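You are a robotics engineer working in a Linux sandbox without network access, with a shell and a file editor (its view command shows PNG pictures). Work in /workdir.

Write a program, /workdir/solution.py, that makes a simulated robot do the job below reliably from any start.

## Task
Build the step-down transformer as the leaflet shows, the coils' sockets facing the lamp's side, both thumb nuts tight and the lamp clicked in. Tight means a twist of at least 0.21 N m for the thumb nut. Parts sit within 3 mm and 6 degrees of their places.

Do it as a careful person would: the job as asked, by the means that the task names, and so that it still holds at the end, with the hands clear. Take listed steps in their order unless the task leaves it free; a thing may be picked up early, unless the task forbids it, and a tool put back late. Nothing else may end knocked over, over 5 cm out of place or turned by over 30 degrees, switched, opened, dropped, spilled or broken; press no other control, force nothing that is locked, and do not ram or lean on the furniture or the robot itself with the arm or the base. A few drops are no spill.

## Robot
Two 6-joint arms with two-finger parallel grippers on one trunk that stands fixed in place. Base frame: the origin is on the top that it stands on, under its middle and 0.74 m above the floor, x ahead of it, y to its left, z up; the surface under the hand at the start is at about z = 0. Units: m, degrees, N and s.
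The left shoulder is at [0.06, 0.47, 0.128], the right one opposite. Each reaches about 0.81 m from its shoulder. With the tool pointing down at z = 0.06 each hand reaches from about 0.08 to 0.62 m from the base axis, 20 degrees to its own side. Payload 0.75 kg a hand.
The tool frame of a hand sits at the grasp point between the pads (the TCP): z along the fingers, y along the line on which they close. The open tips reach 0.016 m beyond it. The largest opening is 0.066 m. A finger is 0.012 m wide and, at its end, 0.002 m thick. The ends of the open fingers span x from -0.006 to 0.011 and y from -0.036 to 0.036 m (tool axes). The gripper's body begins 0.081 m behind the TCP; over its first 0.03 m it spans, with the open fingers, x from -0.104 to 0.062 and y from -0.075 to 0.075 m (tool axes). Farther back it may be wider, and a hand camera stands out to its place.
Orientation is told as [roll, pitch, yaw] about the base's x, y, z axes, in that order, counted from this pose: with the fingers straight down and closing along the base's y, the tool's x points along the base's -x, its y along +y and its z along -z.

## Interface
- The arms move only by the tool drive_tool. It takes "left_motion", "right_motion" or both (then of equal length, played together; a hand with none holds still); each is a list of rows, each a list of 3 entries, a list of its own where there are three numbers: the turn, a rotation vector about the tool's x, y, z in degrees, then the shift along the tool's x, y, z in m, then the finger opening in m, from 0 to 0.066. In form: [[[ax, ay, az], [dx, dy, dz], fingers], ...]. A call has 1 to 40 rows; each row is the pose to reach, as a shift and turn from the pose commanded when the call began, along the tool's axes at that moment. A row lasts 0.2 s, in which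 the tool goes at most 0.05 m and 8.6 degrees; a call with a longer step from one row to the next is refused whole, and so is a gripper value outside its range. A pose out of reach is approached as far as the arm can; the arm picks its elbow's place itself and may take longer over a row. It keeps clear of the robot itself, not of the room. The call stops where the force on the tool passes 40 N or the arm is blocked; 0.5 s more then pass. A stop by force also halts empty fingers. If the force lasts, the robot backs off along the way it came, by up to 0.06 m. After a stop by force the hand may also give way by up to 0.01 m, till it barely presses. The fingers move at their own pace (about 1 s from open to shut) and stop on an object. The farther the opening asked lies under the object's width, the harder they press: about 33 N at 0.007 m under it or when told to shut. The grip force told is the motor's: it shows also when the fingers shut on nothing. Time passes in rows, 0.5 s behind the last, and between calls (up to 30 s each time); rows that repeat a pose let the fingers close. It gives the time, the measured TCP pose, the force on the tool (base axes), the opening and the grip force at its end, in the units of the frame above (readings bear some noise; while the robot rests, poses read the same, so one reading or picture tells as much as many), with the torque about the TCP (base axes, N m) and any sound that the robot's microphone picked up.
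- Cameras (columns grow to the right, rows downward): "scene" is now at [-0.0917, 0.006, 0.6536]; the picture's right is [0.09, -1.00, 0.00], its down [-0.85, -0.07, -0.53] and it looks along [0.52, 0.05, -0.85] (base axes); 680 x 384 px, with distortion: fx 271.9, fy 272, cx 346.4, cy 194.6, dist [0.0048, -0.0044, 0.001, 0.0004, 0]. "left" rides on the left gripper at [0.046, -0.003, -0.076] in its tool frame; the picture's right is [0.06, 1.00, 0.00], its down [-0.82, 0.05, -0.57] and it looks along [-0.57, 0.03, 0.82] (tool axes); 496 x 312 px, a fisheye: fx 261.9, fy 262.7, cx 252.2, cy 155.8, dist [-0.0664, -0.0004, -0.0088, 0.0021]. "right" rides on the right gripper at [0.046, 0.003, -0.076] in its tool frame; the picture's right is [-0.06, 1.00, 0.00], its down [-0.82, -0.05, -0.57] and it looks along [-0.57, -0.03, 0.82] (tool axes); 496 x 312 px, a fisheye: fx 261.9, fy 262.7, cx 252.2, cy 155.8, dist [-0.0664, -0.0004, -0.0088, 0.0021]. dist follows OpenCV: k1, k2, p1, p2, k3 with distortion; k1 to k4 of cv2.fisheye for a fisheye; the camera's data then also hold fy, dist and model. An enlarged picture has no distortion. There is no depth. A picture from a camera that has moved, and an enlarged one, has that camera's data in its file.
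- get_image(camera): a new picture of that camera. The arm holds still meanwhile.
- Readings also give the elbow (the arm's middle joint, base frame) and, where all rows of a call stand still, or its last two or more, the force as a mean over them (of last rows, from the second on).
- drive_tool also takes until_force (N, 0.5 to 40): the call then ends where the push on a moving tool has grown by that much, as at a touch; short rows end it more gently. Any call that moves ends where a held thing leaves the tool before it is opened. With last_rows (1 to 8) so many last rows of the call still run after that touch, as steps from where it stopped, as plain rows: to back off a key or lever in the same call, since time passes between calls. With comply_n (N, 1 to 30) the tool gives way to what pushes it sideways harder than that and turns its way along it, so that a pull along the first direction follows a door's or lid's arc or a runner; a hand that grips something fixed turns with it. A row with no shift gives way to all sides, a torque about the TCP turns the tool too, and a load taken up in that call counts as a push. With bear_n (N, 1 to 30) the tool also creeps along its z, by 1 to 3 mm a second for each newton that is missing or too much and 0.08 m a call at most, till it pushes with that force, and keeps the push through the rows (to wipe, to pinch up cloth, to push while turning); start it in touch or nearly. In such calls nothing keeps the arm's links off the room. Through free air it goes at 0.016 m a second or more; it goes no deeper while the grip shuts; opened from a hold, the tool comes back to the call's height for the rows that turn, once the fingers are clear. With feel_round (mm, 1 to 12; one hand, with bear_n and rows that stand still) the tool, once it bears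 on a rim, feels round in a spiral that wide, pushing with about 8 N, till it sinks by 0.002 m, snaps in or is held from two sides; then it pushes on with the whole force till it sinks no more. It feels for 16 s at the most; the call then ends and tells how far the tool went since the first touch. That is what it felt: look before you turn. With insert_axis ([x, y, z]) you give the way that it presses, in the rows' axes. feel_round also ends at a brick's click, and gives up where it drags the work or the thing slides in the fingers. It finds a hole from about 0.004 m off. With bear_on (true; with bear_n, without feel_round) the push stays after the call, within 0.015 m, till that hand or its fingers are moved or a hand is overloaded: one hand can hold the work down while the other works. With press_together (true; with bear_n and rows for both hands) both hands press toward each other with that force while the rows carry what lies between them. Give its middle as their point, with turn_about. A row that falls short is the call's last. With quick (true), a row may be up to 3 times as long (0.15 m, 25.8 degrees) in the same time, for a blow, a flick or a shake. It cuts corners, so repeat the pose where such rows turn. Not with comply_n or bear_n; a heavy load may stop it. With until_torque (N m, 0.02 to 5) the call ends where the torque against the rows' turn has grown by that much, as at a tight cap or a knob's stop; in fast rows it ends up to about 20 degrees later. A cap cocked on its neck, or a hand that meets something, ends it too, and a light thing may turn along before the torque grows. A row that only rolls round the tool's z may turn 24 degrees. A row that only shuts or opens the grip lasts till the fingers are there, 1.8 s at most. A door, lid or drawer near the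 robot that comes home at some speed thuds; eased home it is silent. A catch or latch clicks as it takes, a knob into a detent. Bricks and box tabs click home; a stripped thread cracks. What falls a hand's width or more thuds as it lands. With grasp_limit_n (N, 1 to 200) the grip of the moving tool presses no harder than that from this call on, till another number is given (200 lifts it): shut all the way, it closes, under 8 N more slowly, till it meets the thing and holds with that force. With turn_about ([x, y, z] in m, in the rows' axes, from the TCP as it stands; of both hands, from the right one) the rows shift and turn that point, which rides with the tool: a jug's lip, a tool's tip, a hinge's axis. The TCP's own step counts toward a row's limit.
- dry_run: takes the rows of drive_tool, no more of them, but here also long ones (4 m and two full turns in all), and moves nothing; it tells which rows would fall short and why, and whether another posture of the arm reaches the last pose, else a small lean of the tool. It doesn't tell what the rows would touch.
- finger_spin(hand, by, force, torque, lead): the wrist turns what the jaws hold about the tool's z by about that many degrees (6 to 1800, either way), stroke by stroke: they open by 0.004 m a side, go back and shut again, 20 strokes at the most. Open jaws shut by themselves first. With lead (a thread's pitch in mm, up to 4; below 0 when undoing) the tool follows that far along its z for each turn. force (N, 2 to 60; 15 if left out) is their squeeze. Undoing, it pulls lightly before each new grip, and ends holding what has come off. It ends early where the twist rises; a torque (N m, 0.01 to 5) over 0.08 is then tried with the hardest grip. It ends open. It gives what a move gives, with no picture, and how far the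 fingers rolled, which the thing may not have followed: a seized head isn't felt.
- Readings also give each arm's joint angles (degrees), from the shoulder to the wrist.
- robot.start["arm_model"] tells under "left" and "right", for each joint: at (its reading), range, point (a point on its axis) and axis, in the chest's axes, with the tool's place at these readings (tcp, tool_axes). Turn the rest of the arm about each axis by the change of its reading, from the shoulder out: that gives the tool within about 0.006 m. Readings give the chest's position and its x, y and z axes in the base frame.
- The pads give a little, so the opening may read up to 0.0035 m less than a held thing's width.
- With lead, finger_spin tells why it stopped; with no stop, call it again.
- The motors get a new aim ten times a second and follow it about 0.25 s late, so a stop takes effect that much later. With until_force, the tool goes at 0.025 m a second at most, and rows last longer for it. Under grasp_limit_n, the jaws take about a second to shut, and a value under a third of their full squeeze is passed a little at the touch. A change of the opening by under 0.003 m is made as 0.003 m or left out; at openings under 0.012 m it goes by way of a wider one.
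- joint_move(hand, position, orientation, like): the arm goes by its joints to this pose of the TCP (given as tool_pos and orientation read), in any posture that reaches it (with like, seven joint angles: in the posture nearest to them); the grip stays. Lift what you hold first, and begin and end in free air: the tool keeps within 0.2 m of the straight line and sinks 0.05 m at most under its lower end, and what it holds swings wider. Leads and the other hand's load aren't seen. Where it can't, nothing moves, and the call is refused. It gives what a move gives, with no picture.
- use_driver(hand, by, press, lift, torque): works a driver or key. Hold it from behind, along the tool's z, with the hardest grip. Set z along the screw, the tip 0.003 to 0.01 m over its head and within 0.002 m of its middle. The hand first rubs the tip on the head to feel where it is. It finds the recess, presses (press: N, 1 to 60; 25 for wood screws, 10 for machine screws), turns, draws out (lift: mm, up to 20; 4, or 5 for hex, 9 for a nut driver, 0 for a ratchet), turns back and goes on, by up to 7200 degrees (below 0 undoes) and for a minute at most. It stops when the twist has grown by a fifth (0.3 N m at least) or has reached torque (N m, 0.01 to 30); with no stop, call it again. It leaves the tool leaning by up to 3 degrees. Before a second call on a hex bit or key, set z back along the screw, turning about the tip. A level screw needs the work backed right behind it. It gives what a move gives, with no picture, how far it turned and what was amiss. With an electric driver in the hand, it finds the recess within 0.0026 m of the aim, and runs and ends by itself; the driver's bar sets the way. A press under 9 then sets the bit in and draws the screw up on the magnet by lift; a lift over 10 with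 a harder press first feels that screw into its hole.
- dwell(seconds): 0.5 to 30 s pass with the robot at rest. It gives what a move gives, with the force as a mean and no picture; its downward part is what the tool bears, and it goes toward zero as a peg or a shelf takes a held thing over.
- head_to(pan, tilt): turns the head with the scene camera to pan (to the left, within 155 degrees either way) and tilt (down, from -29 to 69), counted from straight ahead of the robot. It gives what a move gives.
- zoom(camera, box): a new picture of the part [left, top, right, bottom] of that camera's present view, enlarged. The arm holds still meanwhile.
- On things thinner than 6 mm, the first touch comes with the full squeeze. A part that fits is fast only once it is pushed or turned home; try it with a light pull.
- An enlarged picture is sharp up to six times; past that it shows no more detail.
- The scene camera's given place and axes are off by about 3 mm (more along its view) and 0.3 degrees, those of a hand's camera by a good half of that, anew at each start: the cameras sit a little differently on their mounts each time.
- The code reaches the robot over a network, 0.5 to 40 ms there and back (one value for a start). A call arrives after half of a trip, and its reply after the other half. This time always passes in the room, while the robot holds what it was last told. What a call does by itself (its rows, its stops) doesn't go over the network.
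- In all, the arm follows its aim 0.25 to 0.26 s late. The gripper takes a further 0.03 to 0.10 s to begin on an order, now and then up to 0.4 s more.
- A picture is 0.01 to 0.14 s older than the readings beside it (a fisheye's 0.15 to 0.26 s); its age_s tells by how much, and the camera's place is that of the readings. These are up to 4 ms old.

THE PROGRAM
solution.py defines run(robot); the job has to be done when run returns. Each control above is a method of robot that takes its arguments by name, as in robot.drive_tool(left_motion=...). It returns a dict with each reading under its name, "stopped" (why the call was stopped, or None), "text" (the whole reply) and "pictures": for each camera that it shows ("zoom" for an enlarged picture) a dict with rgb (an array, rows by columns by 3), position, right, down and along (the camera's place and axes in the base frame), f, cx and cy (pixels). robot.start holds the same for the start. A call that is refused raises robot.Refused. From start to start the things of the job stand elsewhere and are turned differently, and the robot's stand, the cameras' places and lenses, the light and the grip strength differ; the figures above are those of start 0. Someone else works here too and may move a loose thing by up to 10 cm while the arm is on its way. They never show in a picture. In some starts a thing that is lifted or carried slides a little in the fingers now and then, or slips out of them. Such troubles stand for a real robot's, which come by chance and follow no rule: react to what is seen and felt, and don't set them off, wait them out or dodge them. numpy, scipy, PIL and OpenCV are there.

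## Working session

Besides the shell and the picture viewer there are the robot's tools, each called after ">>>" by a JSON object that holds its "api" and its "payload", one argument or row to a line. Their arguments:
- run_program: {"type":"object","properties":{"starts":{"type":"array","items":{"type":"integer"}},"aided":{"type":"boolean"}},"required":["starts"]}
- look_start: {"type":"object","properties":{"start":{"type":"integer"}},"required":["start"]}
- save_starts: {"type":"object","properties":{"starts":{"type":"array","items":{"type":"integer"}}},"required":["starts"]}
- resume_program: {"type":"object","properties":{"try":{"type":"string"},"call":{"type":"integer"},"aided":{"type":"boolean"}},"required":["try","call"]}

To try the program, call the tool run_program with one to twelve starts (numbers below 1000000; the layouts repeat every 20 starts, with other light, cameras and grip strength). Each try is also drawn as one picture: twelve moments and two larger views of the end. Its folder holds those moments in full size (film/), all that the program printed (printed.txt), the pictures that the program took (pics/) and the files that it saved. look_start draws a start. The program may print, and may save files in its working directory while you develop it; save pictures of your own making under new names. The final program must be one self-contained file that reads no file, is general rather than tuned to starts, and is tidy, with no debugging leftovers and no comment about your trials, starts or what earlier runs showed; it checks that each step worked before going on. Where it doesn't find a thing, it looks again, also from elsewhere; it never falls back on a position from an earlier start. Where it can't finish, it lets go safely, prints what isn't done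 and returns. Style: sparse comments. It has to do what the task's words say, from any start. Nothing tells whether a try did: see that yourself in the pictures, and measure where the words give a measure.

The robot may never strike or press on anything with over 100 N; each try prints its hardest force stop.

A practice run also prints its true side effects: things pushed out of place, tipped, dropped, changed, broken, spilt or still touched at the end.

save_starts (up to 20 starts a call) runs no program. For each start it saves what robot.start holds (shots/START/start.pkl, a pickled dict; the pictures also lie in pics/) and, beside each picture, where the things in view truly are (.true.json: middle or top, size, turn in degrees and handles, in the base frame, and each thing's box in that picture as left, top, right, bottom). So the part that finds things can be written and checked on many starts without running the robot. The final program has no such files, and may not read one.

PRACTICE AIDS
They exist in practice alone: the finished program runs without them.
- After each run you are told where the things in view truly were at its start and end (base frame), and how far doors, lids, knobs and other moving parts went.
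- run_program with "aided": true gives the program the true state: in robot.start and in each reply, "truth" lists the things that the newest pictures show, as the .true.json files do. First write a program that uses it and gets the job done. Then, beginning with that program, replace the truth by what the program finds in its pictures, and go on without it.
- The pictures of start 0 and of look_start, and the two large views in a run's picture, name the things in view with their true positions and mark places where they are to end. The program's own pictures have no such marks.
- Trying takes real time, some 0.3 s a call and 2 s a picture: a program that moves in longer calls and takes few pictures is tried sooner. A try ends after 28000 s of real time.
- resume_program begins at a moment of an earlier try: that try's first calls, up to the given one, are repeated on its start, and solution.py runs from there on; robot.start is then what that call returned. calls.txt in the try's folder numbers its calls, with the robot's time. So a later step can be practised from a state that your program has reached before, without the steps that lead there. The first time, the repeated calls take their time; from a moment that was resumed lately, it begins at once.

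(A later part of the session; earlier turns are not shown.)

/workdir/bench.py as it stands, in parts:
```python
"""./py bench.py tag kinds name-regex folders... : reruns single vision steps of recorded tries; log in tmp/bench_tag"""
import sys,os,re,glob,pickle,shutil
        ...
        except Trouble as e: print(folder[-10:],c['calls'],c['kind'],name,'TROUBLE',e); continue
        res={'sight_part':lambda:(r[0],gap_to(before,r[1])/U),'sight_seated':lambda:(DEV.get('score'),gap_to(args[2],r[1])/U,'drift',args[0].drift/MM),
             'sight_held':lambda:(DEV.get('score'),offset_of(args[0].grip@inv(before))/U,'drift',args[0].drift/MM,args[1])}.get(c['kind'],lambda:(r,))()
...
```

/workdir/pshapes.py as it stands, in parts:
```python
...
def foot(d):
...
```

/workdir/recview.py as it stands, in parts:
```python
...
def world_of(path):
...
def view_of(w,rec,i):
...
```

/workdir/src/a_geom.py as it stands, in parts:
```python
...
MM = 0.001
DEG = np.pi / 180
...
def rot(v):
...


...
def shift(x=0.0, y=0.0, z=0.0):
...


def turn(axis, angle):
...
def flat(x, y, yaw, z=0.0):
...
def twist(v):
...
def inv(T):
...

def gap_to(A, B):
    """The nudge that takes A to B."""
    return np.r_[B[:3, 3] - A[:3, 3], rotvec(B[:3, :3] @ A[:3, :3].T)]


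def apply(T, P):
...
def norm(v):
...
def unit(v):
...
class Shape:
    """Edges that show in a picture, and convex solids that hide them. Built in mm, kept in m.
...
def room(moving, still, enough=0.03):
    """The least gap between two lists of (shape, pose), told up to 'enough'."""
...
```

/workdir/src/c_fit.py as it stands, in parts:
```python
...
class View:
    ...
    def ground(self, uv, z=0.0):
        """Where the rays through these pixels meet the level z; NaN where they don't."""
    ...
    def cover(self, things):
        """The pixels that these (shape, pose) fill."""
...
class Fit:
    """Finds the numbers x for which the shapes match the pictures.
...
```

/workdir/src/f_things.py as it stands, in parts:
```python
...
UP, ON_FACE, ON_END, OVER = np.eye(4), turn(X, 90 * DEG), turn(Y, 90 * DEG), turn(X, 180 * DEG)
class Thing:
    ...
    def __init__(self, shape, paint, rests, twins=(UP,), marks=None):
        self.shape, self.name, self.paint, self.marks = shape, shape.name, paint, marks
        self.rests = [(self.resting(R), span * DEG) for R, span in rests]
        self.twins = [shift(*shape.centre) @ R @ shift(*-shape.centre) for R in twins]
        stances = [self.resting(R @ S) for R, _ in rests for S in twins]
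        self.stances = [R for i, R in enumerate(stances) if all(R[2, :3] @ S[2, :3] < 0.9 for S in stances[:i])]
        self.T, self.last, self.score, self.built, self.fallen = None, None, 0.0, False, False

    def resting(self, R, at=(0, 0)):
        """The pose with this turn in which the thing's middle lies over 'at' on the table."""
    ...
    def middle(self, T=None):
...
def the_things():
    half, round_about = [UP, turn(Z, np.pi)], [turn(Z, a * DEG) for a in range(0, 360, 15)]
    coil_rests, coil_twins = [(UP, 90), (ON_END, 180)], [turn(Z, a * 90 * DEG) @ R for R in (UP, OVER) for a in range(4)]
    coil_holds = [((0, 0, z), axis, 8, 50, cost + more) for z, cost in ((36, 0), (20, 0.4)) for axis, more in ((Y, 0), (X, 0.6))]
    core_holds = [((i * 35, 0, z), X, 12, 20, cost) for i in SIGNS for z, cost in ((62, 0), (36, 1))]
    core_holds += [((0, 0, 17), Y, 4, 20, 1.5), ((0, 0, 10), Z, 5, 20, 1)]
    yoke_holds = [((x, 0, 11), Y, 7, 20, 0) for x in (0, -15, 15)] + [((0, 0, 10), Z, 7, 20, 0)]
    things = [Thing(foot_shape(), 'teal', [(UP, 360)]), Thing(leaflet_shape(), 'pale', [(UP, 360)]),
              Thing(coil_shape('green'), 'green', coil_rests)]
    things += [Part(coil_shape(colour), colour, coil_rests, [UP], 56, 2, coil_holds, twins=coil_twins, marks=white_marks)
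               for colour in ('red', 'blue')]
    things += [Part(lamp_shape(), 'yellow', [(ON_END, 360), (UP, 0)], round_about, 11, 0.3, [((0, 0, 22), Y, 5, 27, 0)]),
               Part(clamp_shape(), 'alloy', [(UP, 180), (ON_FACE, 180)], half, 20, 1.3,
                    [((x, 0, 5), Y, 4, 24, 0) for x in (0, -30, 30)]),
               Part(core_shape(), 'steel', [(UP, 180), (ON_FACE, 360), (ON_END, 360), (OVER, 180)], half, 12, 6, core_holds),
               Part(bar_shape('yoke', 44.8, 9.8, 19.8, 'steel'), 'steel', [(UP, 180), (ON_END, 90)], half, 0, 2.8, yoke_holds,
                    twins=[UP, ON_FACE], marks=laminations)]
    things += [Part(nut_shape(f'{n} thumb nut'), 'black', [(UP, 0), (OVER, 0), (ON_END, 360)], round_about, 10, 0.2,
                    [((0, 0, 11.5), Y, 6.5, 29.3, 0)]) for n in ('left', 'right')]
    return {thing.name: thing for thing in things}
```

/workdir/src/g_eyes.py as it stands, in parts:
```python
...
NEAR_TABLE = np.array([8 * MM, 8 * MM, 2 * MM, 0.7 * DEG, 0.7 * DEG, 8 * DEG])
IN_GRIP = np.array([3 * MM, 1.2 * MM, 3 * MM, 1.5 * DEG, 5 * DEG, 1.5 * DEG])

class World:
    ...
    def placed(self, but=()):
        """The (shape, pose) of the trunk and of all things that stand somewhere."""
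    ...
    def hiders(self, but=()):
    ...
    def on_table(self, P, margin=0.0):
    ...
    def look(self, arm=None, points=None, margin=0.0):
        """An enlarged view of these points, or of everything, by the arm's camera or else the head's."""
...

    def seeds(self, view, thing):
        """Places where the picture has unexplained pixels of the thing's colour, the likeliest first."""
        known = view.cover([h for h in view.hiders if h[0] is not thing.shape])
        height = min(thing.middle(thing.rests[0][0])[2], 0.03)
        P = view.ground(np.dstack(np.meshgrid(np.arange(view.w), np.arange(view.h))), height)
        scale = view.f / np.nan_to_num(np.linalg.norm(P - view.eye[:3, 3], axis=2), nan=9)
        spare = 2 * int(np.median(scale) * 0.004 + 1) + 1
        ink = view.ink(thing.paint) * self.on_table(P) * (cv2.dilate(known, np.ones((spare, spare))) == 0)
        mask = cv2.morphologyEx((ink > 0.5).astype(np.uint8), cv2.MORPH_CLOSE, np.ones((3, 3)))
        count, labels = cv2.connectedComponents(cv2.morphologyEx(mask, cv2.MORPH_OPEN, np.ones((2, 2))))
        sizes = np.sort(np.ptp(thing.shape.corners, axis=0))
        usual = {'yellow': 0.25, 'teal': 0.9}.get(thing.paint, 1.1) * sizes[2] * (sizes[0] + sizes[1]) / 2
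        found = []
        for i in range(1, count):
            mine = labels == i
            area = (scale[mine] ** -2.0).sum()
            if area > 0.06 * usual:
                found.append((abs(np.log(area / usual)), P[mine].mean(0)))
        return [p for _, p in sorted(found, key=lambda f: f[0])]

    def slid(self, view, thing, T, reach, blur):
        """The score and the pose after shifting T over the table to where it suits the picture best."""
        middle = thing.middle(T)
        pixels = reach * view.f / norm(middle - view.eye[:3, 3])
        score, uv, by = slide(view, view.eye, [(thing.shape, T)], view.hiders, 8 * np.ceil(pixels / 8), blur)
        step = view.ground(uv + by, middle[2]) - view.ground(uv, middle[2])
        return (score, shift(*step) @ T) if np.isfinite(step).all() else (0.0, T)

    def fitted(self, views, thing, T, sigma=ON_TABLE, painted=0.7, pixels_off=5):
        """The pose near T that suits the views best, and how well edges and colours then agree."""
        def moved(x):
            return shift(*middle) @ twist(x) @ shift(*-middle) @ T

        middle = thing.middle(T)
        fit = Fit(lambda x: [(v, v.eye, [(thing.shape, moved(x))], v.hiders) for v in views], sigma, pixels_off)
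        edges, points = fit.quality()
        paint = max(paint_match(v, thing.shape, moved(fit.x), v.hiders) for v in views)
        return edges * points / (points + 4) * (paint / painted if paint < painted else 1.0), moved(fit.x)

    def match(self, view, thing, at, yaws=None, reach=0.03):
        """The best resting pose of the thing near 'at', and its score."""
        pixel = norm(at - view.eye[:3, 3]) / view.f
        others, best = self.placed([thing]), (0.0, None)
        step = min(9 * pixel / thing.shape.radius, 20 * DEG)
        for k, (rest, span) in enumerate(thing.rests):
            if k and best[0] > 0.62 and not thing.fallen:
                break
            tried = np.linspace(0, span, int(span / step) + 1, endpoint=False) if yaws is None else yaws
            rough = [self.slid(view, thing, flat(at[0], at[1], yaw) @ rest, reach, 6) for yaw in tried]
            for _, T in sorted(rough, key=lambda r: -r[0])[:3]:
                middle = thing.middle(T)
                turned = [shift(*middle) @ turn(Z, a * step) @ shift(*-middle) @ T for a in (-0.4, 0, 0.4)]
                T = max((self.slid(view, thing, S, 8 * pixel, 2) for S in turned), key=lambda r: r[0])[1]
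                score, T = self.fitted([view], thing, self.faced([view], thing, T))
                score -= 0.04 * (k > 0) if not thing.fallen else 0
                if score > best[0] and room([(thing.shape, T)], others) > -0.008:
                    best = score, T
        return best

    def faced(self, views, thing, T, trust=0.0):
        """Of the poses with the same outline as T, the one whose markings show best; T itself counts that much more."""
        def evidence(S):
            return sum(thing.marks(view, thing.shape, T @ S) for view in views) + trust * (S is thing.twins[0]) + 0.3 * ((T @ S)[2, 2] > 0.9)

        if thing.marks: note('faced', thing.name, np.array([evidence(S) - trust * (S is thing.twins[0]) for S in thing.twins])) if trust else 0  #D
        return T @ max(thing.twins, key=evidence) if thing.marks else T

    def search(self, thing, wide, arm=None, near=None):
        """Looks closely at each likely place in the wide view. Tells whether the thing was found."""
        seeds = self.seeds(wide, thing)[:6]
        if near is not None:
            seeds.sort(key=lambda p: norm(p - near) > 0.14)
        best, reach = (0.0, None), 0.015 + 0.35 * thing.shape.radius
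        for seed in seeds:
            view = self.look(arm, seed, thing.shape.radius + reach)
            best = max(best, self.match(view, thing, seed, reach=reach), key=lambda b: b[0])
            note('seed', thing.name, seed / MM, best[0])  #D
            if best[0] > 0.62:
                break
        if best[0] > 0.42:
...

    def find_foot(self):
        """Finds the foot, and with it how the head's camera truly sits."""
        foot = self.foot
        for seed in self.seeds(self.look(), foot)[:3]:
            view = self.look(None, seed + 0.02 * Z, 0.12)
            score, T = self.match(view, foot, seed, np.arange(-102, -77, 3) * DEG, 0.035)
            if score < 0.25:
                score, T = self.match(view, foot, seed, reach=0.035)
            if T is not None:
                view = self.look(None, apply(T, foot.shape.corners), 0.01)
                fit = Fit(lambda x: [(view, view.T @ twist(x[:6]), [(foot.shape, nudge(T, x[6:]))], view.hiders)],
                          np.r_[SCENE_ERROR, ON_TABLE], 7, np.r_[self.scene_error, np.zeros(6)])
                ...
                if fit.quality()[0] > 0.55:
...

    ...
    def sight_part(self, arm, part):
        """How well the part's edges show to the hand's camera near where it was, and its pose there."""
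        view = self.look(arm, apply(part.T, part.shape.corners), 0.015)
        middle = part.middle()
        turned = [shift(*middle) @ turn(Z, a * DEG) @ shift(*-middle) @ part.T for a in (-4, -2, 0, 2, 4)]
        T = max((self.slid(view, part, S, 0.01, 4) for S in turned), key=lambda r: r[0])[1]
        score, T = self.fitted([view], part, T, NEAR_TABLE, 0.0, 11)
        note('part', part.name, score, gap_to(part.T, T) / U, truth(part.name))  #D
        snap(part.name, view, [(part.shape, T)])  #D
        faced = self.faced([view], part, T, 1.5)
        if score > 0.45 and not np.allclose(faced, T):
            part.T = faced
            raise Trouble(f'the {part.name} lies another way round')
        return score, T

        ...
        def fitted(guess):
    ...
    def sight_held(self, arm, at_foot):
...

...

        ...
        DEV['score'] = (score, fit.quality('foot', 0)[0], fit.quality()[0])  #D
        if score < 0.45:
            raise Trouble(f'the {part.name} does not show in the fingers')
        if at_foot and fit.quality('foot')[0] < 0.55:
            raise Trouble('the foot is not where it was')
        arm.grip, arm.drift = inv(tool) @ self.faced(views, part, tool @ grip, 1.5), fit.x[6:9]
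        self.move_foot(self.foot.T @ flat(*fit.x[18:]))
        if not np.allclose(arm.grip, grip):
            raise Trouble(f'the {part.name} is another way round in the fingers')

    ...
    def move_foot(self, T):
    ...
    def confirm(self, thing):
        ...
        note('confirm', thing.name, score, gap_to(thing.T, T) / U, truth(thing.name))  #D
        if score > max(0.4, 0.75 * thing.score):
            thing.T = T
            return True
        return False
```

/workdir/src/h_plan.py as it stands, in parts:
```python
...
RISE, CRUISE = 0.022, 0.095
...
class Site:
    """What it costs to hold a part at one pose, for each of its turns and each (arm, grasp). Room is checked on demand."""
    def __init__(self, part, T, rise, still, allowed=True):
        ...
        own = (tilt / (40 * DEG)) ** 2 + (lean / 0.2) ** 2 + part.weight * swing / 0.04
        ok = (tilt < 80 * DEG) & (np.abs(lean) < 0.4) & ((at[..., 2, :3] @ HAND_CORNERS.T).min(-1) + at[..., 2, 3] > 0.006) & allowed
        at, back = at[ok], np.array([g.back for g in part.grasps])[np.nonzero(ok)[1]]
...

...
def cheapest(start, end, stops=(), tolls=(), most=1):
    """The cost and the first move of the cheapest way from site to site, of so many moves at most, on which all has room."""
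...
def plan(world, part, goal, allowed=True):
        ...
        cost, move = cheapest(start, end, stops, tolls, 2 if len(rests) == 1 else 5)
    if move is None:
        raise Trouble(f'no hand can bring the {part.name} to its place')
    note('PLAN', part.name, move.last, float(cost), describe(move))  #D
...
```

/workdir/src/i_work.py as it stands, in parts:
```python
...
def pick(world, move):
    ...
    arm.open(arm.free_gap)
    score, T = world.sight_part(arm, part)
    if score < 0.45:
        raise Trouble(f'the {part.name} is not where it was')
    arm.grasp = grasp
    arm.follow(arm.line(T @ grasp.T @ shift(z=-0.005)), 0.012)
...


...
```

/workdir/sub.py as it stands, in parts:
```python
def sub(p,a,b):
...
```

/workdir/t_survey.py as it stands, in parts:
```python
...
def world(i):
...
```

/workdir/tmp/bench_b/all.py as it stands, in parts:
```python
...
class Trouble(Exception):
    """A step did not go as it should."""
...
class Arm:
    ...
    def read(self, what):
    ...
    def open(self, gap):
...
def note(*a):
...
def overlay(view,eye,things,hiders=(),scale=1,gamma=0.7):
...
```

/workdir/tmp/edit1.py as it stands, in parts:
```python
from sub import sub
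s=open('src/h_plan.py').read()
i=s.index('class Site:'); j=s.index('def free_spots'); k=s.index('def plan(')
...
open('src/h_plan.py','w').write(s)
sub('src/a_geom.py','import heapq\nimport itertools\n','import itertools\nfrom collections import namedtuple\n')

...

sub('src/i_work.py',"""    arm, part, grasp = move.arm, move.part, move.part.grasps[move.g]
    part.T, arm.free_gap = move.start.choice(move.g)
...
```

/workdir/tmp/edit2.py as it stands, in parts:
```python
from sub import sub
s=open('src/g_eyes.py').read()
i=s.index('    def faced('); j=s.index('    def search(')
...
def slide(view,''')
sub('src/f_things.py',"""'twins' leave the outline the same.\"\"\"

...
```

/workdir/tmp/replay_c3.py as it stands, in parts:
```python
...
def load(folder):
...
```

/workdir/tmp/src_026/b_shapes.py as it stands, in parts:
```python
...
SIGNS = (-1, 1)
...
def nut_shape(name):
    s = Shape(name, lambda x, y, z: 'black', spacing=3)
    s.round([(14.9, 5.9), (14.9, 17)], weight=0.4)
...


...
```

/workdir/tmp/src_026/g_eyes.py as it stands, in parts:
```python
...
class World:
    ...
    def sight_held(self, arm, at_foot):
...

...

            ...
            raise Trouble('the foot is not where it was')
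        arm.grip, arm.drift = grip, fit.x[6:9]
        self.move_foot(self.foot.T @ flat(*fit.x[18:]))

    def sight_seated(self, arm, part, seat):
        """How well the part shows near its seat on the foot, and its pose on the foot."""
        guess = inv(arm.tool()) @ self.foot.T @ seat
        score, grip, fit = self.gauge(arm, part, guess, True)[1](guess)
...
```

```bash
cd /workdir && cat > tmp/edit4.py <<'EOF'
from sub import sub
sub('src/a_geom.py','''def gap_to(A, B):''','''def about(point, motion):
    """The motion, made about that point instead of the origin."""
    return shift(*point) @ motion @ shift(*-point)


def gap_to(A, B):''')
sub('src/b_shapes.py',"s = Shape(name, lambda x, y, z: 'black', spacing=3)","s = Shape(name, lambda x, y, z: 'black' if z > 5.1 or np.hypot(x, y) > 11 else None, spacing=3)")
sub('src/f_things.py',"[shift(*shape.centre) @ R @ shift(*-shape.centre) for R in twins]","[about(shape.centre, R) for R in twins]")
sub('src/f_things.py',"[((0, 0, 11.5), Y, 6.5, 29.3, 0)])","[((0, 0, 11.5), Y, 6.5, 29.3, 0), ((0, 0, 9), Z, 5, 18, 1)])")
sub('src/f_things.py',"self.T, self.last, self.score, self.built, self.fallen = None, None, 0.0, False, False","self.T, self.last, self.score, self.clues, self.built, self.fallen = None, None, 0.0, [], False, False")
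s=open('src/g_eyes.py').read()
i=s.index('    def seeds('); j=s.index('    def slid(')
s=s[:i]+'''    def seeds(self, view, thing):
        """Places where the picture has unexplained pixels, the likeliest first: of the thing's colour, then of any."""
        known = view.cover([h for h in view.hiders if h[0] is not thing.shape])
        height = min(thing.middle(thing.rests[0][0])[2], 0.03)
        P = view.ground(np.dstack(np.meshgrid(np.arange(view.w), np.arange(view.h))), height)
        scale = view.f / np.nan_to_num(np.linalg.norm(P - view.eye[:3, 3], axis=2), nan=9)
        spare = 2 * int(np.median(scale) * 0.004 + 1) + 1
        bare = self.on_table(P) & (cv2.dilate(known, np.ones((spare, spare))) == 0)
        sizes, found = np.sort(np.ptp(thing.shape.corners, axis=0)), []
        for ink, share, toll in ((view.ink(thing.paint), {'yellow': 0.25, 'teal': 0.9}.get(thing.paint, 1.1), 0), (1 - view.ink('table'), 1.1, 1.5)):
            mask = cv2.morphologyEx((bare & (ink > 0.5)).astype(np.uint8), cv2.MORPH_CLOSE, np.ones((3, 3)))
            count, labels = cv2.connectedComponents(cv2.morphologyEx(mask, cv2.MORPH_OPEN, np.ones((2, 2))))
            for i in set(range(1, count)) - set(np.r_[labels[:, 1], labels[:, -1], labels[-1]]):
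                size = (scale[labels == i] ** -2.0).sum() / (share * sizes[2] * (sizes[0] + sizes[1]) / 2)
                at = P[labels == i].mean(0)
                if size > 0.06 and all(norm(at - p) > 0.008 for _, p in found):
                    found.append((abs(np.log(size)) + toll, at))
        return [p for _, p in sorted(found, key=lambda f: f[0])]

'''+s[j:]
i=s.index('    def match('); j=s.index('    def find_foot(')
s=s[:i]+'''    def match(self, view, thing, at, yaws=None, reach=0.03):
        """The best resting pose of the thing near 'at', and its score."""
        pixel = norm(at - view.eye[:3, 3]) / view.f
        others, best, level = self.placed([thing]), (0.0, None), []
        step = min(9 * pixel / thing.shape.radius, 20 * DEG)
        for k, (rest, span) in enumerate(thing.rests):
            if k and best[0] > 0.62 and not thing.fallen:
                break
            tried = np.linspace(0, span, int(span / step) + 1, endpoint=False) if yaws is None else yaws
            rough = [self.slid(view, thing, flat(at[0], at[1], yaw) @ rest, reach, 6) for yaw in tried]
            for _, T in sorted(rough, key=lambda r: -r[0])[:3]:
                turned = [about(thing.middle(T), turn(Z, a * step)) @ T for a in (-0.4, 0, 0.4)]
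                T = max((self.slid(view, thing, S, 8 * pixel, 2) for S in turned), key=lambda r: r[0])[1]
                score, T = self.fitted([view], thing, T @ self.facing(thing, [(view, T)]))
                score -= 0.04 * (k > 0 and not thing.fallen)
                level.append((score, T))
                if score > best[0] and room([(thing.shape, T)], others) > -0.008:
                    best = score, T
        if best[0] < 0.72 and thing.last is not None:
            for _, T in sorted(level, key=lambda r: -r[0])[:4]:
                if room([(thing.shape, T)], others) < 0.02:
                    best = max(best, self.leaning(view, thing, T), key=lambda r: r[0])
        return best

    def landed(self, view, thing, T):
        """T moved along the line of sight to where the thing first touches the table or something on it."""
        others, ray = self.placed([thing]), unit(thing.middle(T) - view.eye[:3, 3])
        T = shift(*ray * (0.05 - apply(T, thing.shape.corners)[:, 2].min()) / ray[2]) @ T
        for _ in range(12):
            free = min(room([(thing.shape, T)], others) + 0.001, apply(T, thing.shape.corners)[:, 2].min())
            T = shift(*ray * max(free, 0)) @ T
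        return T

    def leaning(self, view, thing, T):
        """The best pose near the level pose T in which the thing leans or lies on another, and its score."""
        tilts = [UP] + [turn(rot(Z * b * DEG) @ X, a * DEG) for a in (10, 20, 32) for b in range(0, 360, 30)]
        rough = [self.slid(view, thing, self.landed(view, thing, about(thing.middle(T), R) @ T), 0.018, 6) for R in tilts]
        best = 0.0, None
        for _, S in sorted(rough, key=lambda r: -r[0])[:3]:
            for _ in range(2):
                score, S = self.fitted([view], thing, self.landed(view, thing, S), LEANING, pixels_off=11)
            if score - 0.06 > best[0] and abs(room([(thing.shape, S)], self.placed([thing]))) < 0.005:
                best = score - 0.06, S @ self.facing(thing, [(view, S)])
        return best

    def facing(self, thing, clues):
        """The twin that goes best with the markings in these (view, pose)."""
        def evidence(S):
            usual = 0.3 * ((clues[-1][1] @ S)[2, 2] > 0.9) + 0.1 * (S is thing.twins[0])
            return usual + sum(thing.marks(view, thing.shape, T @ S) for view, T in clues)

        return max(thing.twins, key=evidence) if thing.marks else thing.twins[0]

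    def check_facing(self, views, part, T):
        """Adds the views to the part's clues. Gives the twin that it has turned out to be, or None if T was right."""
        part.clues += [(view, T) for view in views if part.marks]
        twin = self.facing(part, part.clues)
        part.clues = [(view, S @ twin) for view, S in part.clues]
        return None if twin is part.twins[0] else twin

    def search(self, thing, wide, arm=None, near=None):
        """Looks closely at each likely place in the wide view. Tells whether the thing was found."""
        seeds = self.seeds(wide, thing)[:7]
        if near is not None:
            seeds.sort(key=lambda p: norm(p - near) > 0.14)
        best, reach = (0.5 if arm else 0.42, None, None), 0.015 + 0.35 * thing.shape.radius
        for seed in seeds:
            view = self.look(arm, seed, thing.shape.radius + reach)
            if thing.fallen:
                view.hiders = self.hiders([self.foot])
            best = max(best, self.match(view, thing, seed, reach=reach) + (view,), key=lambda b: b[0])
            note('seed', thing.name, seed / MM, best[0])  #D
            if best[0] > 0.62:
                break
        if best[1] is not None:
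            thing.score, thing.T, thing.clues = best[0], best[1], [(best[2], best[1])]
        return best[1] is not None

'''+s[j:]
s=s.replace("IN_GRIP =","LEANING = np.array([6 * MM, 6 * MM, 3 * MM, 6 * DEG, 6 * DEG, 8 * DEG])\nIN_GRIP =")
open('src/g_eyes.py','w').write(s)
sub('src/g_eyes.py',"return shift(*middle) @ twist(x) @ shift(*-middle) @ T","return about(thing.middle(T), twist(x)) @ T")
sub('src/g_eyes.py',"""        middle = thing.middle(T)
        fit = Fit(lambda x: [(v, v.eye,""","""        fit = Fit(lambda x: [(v, v.eye,""")
sub('src/g_eyes.py',"""        middle = part.middle()
        turned = [shift(*middle) @ turn(Z, a * DEG) @ shift(*-middle) @ part.T for a in (-4, -2, 0, 2, 4)]""","""        turned = [about(part.middle(), turn(Z, a * DEG)) @ part.T for a in (-4, -2, 0, 2, 4)]""")
sub('src/g_eyes.py',"score, T = self.fitted([view], part, T, NEAR_TABLE, 0.0, 11)","score, T = self.fitted([view], part, T, NEAR_TABLE if np.abs(T[2, :3]).max() > 0.999 else LEANING, 0.0, 11)")
sub('src/g_eyes.py',"""        faced = self.faced([view], part, T, 1.5)
        if score > 0.45 and not np.allclose(faced, T):
            part.T = faced
            raise Trouble(f'the {part.name} lies another way round')
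        return score, T""","""        if score < 0.45:
            part.score = 1.0
            raise Trouble(f'the {part.name} is not where it was')
        twin = self.check_facing([view], part, T)
        if twin is not None:
            part.T = T @ twin
            raise Trouble(f'the {part.name} lies another way round')
        return T""")
sub('src/g_eyes.py','''"""How well the part's edges show to the hand's camera near where it was, and its pose there."""''','''"""The part's pose, as the hand's camera sees it near where it was."""''')
sub('src/i_work.py',"""    score, T = world.sight_part(arm, part)
    if score < 0.45:
        raise Trouble(f'the {part.name} is not where it was')
""","""    T = world.sight_part(arm, part)
""")
sub('src/g_eyes.py',"""        arm.grip, arm.drift = inv(tool) @ self.faced(views, part, tool @ grip, 1.5), fit.x[6:9]
        self.move_foot(self.foot.T @ flat(*fit.x[18:]))
        if not np.allclose(arm.grip, grip):
""","""        arm.grip, arm.drift = grip, fit.x[6:9]
        self.move_foot(self.foot.T @ flat(*fit.x[18:]))
        twin = self.check_facing(views, part, tool @ grip)
        if twin is not None:
            arm.grip = grip @ twin
""")
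sub('src/g_eyes.py',"""        if score > max(0.4, 0.75 * thing.score):
            thing.T = T
            return True
        return False""","""        if score < max(0.4, 0.75 * thing.score):
            return False
        twin = self.check_facing([view], thing, T)
        thing.T = T if twin is None else T @ twin
        return True""")
sub('src/h_plan.py',"""    if move is None:
        raise Trouble(f'no hand""","""    if move is None and part.name == 'clamp bar' and abs(part.T[2, 1]) > 0.9:
        tipped = [about(part.middle() * (1, 1, 0), turn(part.T[:3, 0], i * 29 * DEG)) @ part.T for i in SIGNS]
        cost, move = min((cheapest(start, Site(part, part.resting(T, part.middle()), RISE, still)) for T in tipped), key=lambda p: p[0])
        move = move and move._replace(last=False)
    if move is None:
        raise Trouble(f'no hand""")
sub('src/h_plan.py',"(np.abs(lean) < 0.4)","(np.abs(lean) < 0.5)")
sub('src/f_things.py',"[((x, 0, 5), Y, 4, 24, 0) for x in (0, -30, 30)]),","[((x, 0, 5), Y, 4, 24, 0) for x in (0, -30, 30)] + [((0, 0, 5), Z, 0, 10, 1)]),")
sub('bench.py',"'sight_part':lambda:(r[0],gap_to(before,r[1])/U)","'sight_part':lambda:(0,gap_to(before,r)/U)")
EOF
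./py tmp/edit4.py; cat > t_lean.py <<'EOF'
from recview import *
import re,dev
def case(run,call,name,seed):
    sts=sorted(int(re.findall(r'state_(\d+)',f)[0]) for f in glob.glob(f'runs/{run}/state_*')); st=min(s for s in sts if s>=call)
    w=world_of(f'runs/{run}/state_{st}.pkl'); rec=load('runs/'+run); p=w.things[name]; p.T=None; p.fallen=True; p.last=np.zeros(3)
    for a in w.arms: a.part=None
    v=view_of(w,rec,call); v.hiders=w.hiders([w.foot]); t0=time.time()
    tr=[t for t in rec[call][2]['truth'] if name.split()[-1] in t['name'] and 'yoke' not in t['name'] or name=='yoke' in t['name']]
    sc,T=w.match(v,p,np.array(seed)*MM,reach=0.015+0.35*p.shape.radius)
    print(run,call,name,'%.2f'%sc,T is not None and (p.middle(T)/MM,'tilt %.0f'%np.degrees(np.arccos(T[2,2]))),[(t['centre'],t['tilt']) for t in tr],'%.0fs'%(time.time()-t0),flush=True)
    return cv2.resize(overlay(v,v.eye,[(p.shape,T)] if T is not None else []),(680,385))
ims=[]
for run,call in [a.split(':') for a in sys.argv[1:]]:
    for l in open(f'runs/{run}/log.txt'):
        m=re.match(call+r' seed (.*) \[(.*)\]',l)
        if m: ims.append(case(run,int(call),m.group(1),[float(x) for x in m.group(2).split()]))
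ims+=[ims[0]*0]*(-len(ims)%3); cv2.imwrite('tmp/a.png',np.vstack([np.hstack(ims[i:i+3]) for i in range(0,len(ims),3)]))
EOF
for s in 5 2 19 18; do grep -E 'seed (core|right)' runs/027_start$s/log.txt | awk '$1>55' | head -4; done
```

```text
80 seed core [336.4 133.6 30] 0.45
75 seed core [243.6 1.8 30] 0.62
76 seed core [722.1 -592.3 30] 0.62
86 seed core [239.1 0.9 30] 0.53
87 seed core [722.5 -592.5 30] 0.53
74 seed core [418 55.4 30] 0.58
268 seed right thumb nut [392.8 -338.6 9] 0.49
79 seed core [21 106.3 30] 0.73
473 seed right thumb nut [62.5 -42.7 9] 0.54
```

```bash
cd /workdir && ./py t_lean.py 027_start5:80 027_start2:75 027_start2:86 027_start19:74 027_start19:268 027_start18:473
```

```text
027_start5 80 core 0.72 (array([350.79, 120.64,  18.07]), 'tilt 75') [([0.348, 0.123, 0.019], 75)] 5s
027_start2 75 core 0.73 (array([258.2 ,   1.79,  46.29]), 'tilt 14') [([0.254, 0.003, 0.048], 14)] 4s
027_start2 86 core 0.58 (array([262.43,  -3.16,  55.21]), 'tilt 80') [([0.247, 0.001, 0.047], 12)] 4s
027_start19 74 core 0.60 (array([408.36,  58.6 ,  24.73]), 'tilt 70') [([0.414, 0.056, 0.024], 68)] 5s
027_start19 268 right thumb nut 0.65 (array([ 392.45, -329.67,   14.9 ]), 'tilt 90') [([0.396, -0.332, 0.015], 90), ([0.311, -0.16, 0.009], 0)] 0s
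027_start18 473 right thumb nut 0.57 (array([ 62.4 , -43.89,  14.9 ]), 'tilt 90') [([0.065, -0.047, 0.015], 90), ([0.36, 0.132, 0.131], 0)] 2s
```

View /workdir/tmp/a.png

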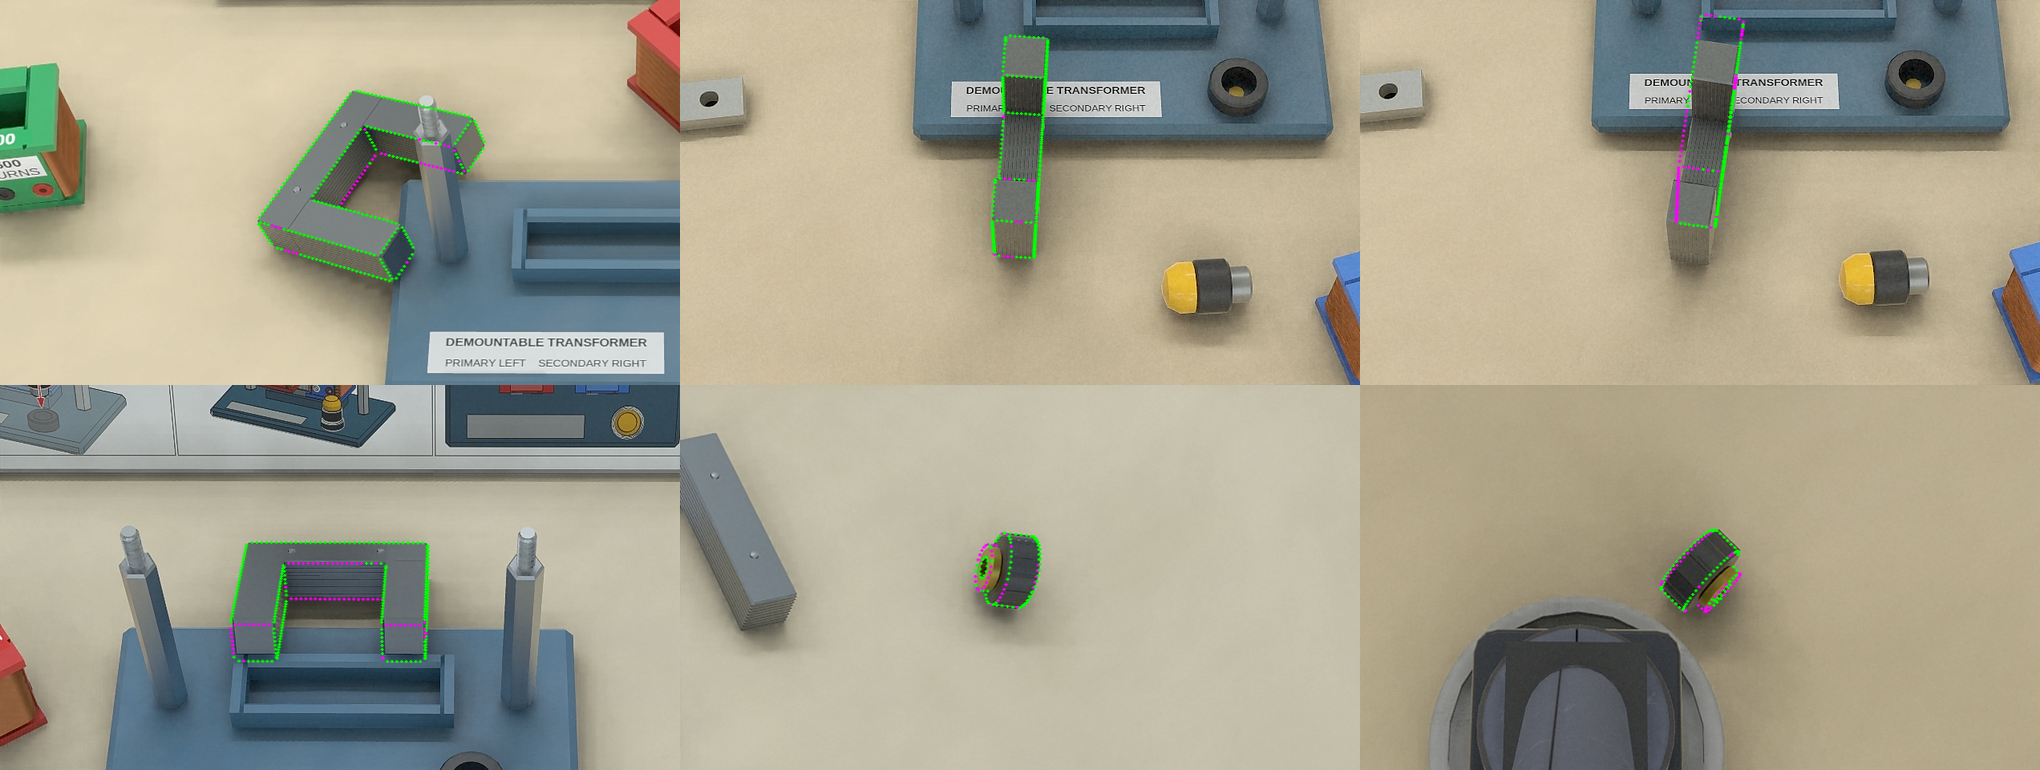

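```bash
cd /workdir && wc -l src/* && cat build.py
```

```text
   238 src/a_geom.py
   188 src/b_shapes.py
   254 src/c_fit.py
    41 src/d_kin.py
   207 src/e_arm.py
    85 src/f_things.py
   383 src/g_eyes.py
   218 src/h_plan.py
   407 src/i_work.py
    82 src/j_main.py
  2103 total
import glob,sys
def build(main,dev=True,out='solution.py'):
    s=''.join(open(f).read() for f in sorted(glob.glob('src/[a-y]_*.py')))
    if not dev: s=''.join(l for l in s.splitlines(True) if not l.rstrip().endswith('#D'))
    for m in main: s+='\n'+open(m).read()
    open(out,'w').write(s)
if __name__=='__main__':
    a=sys.argv[1:]
    if a[:1]==['final']: build([],False)
    else: build(a)
```

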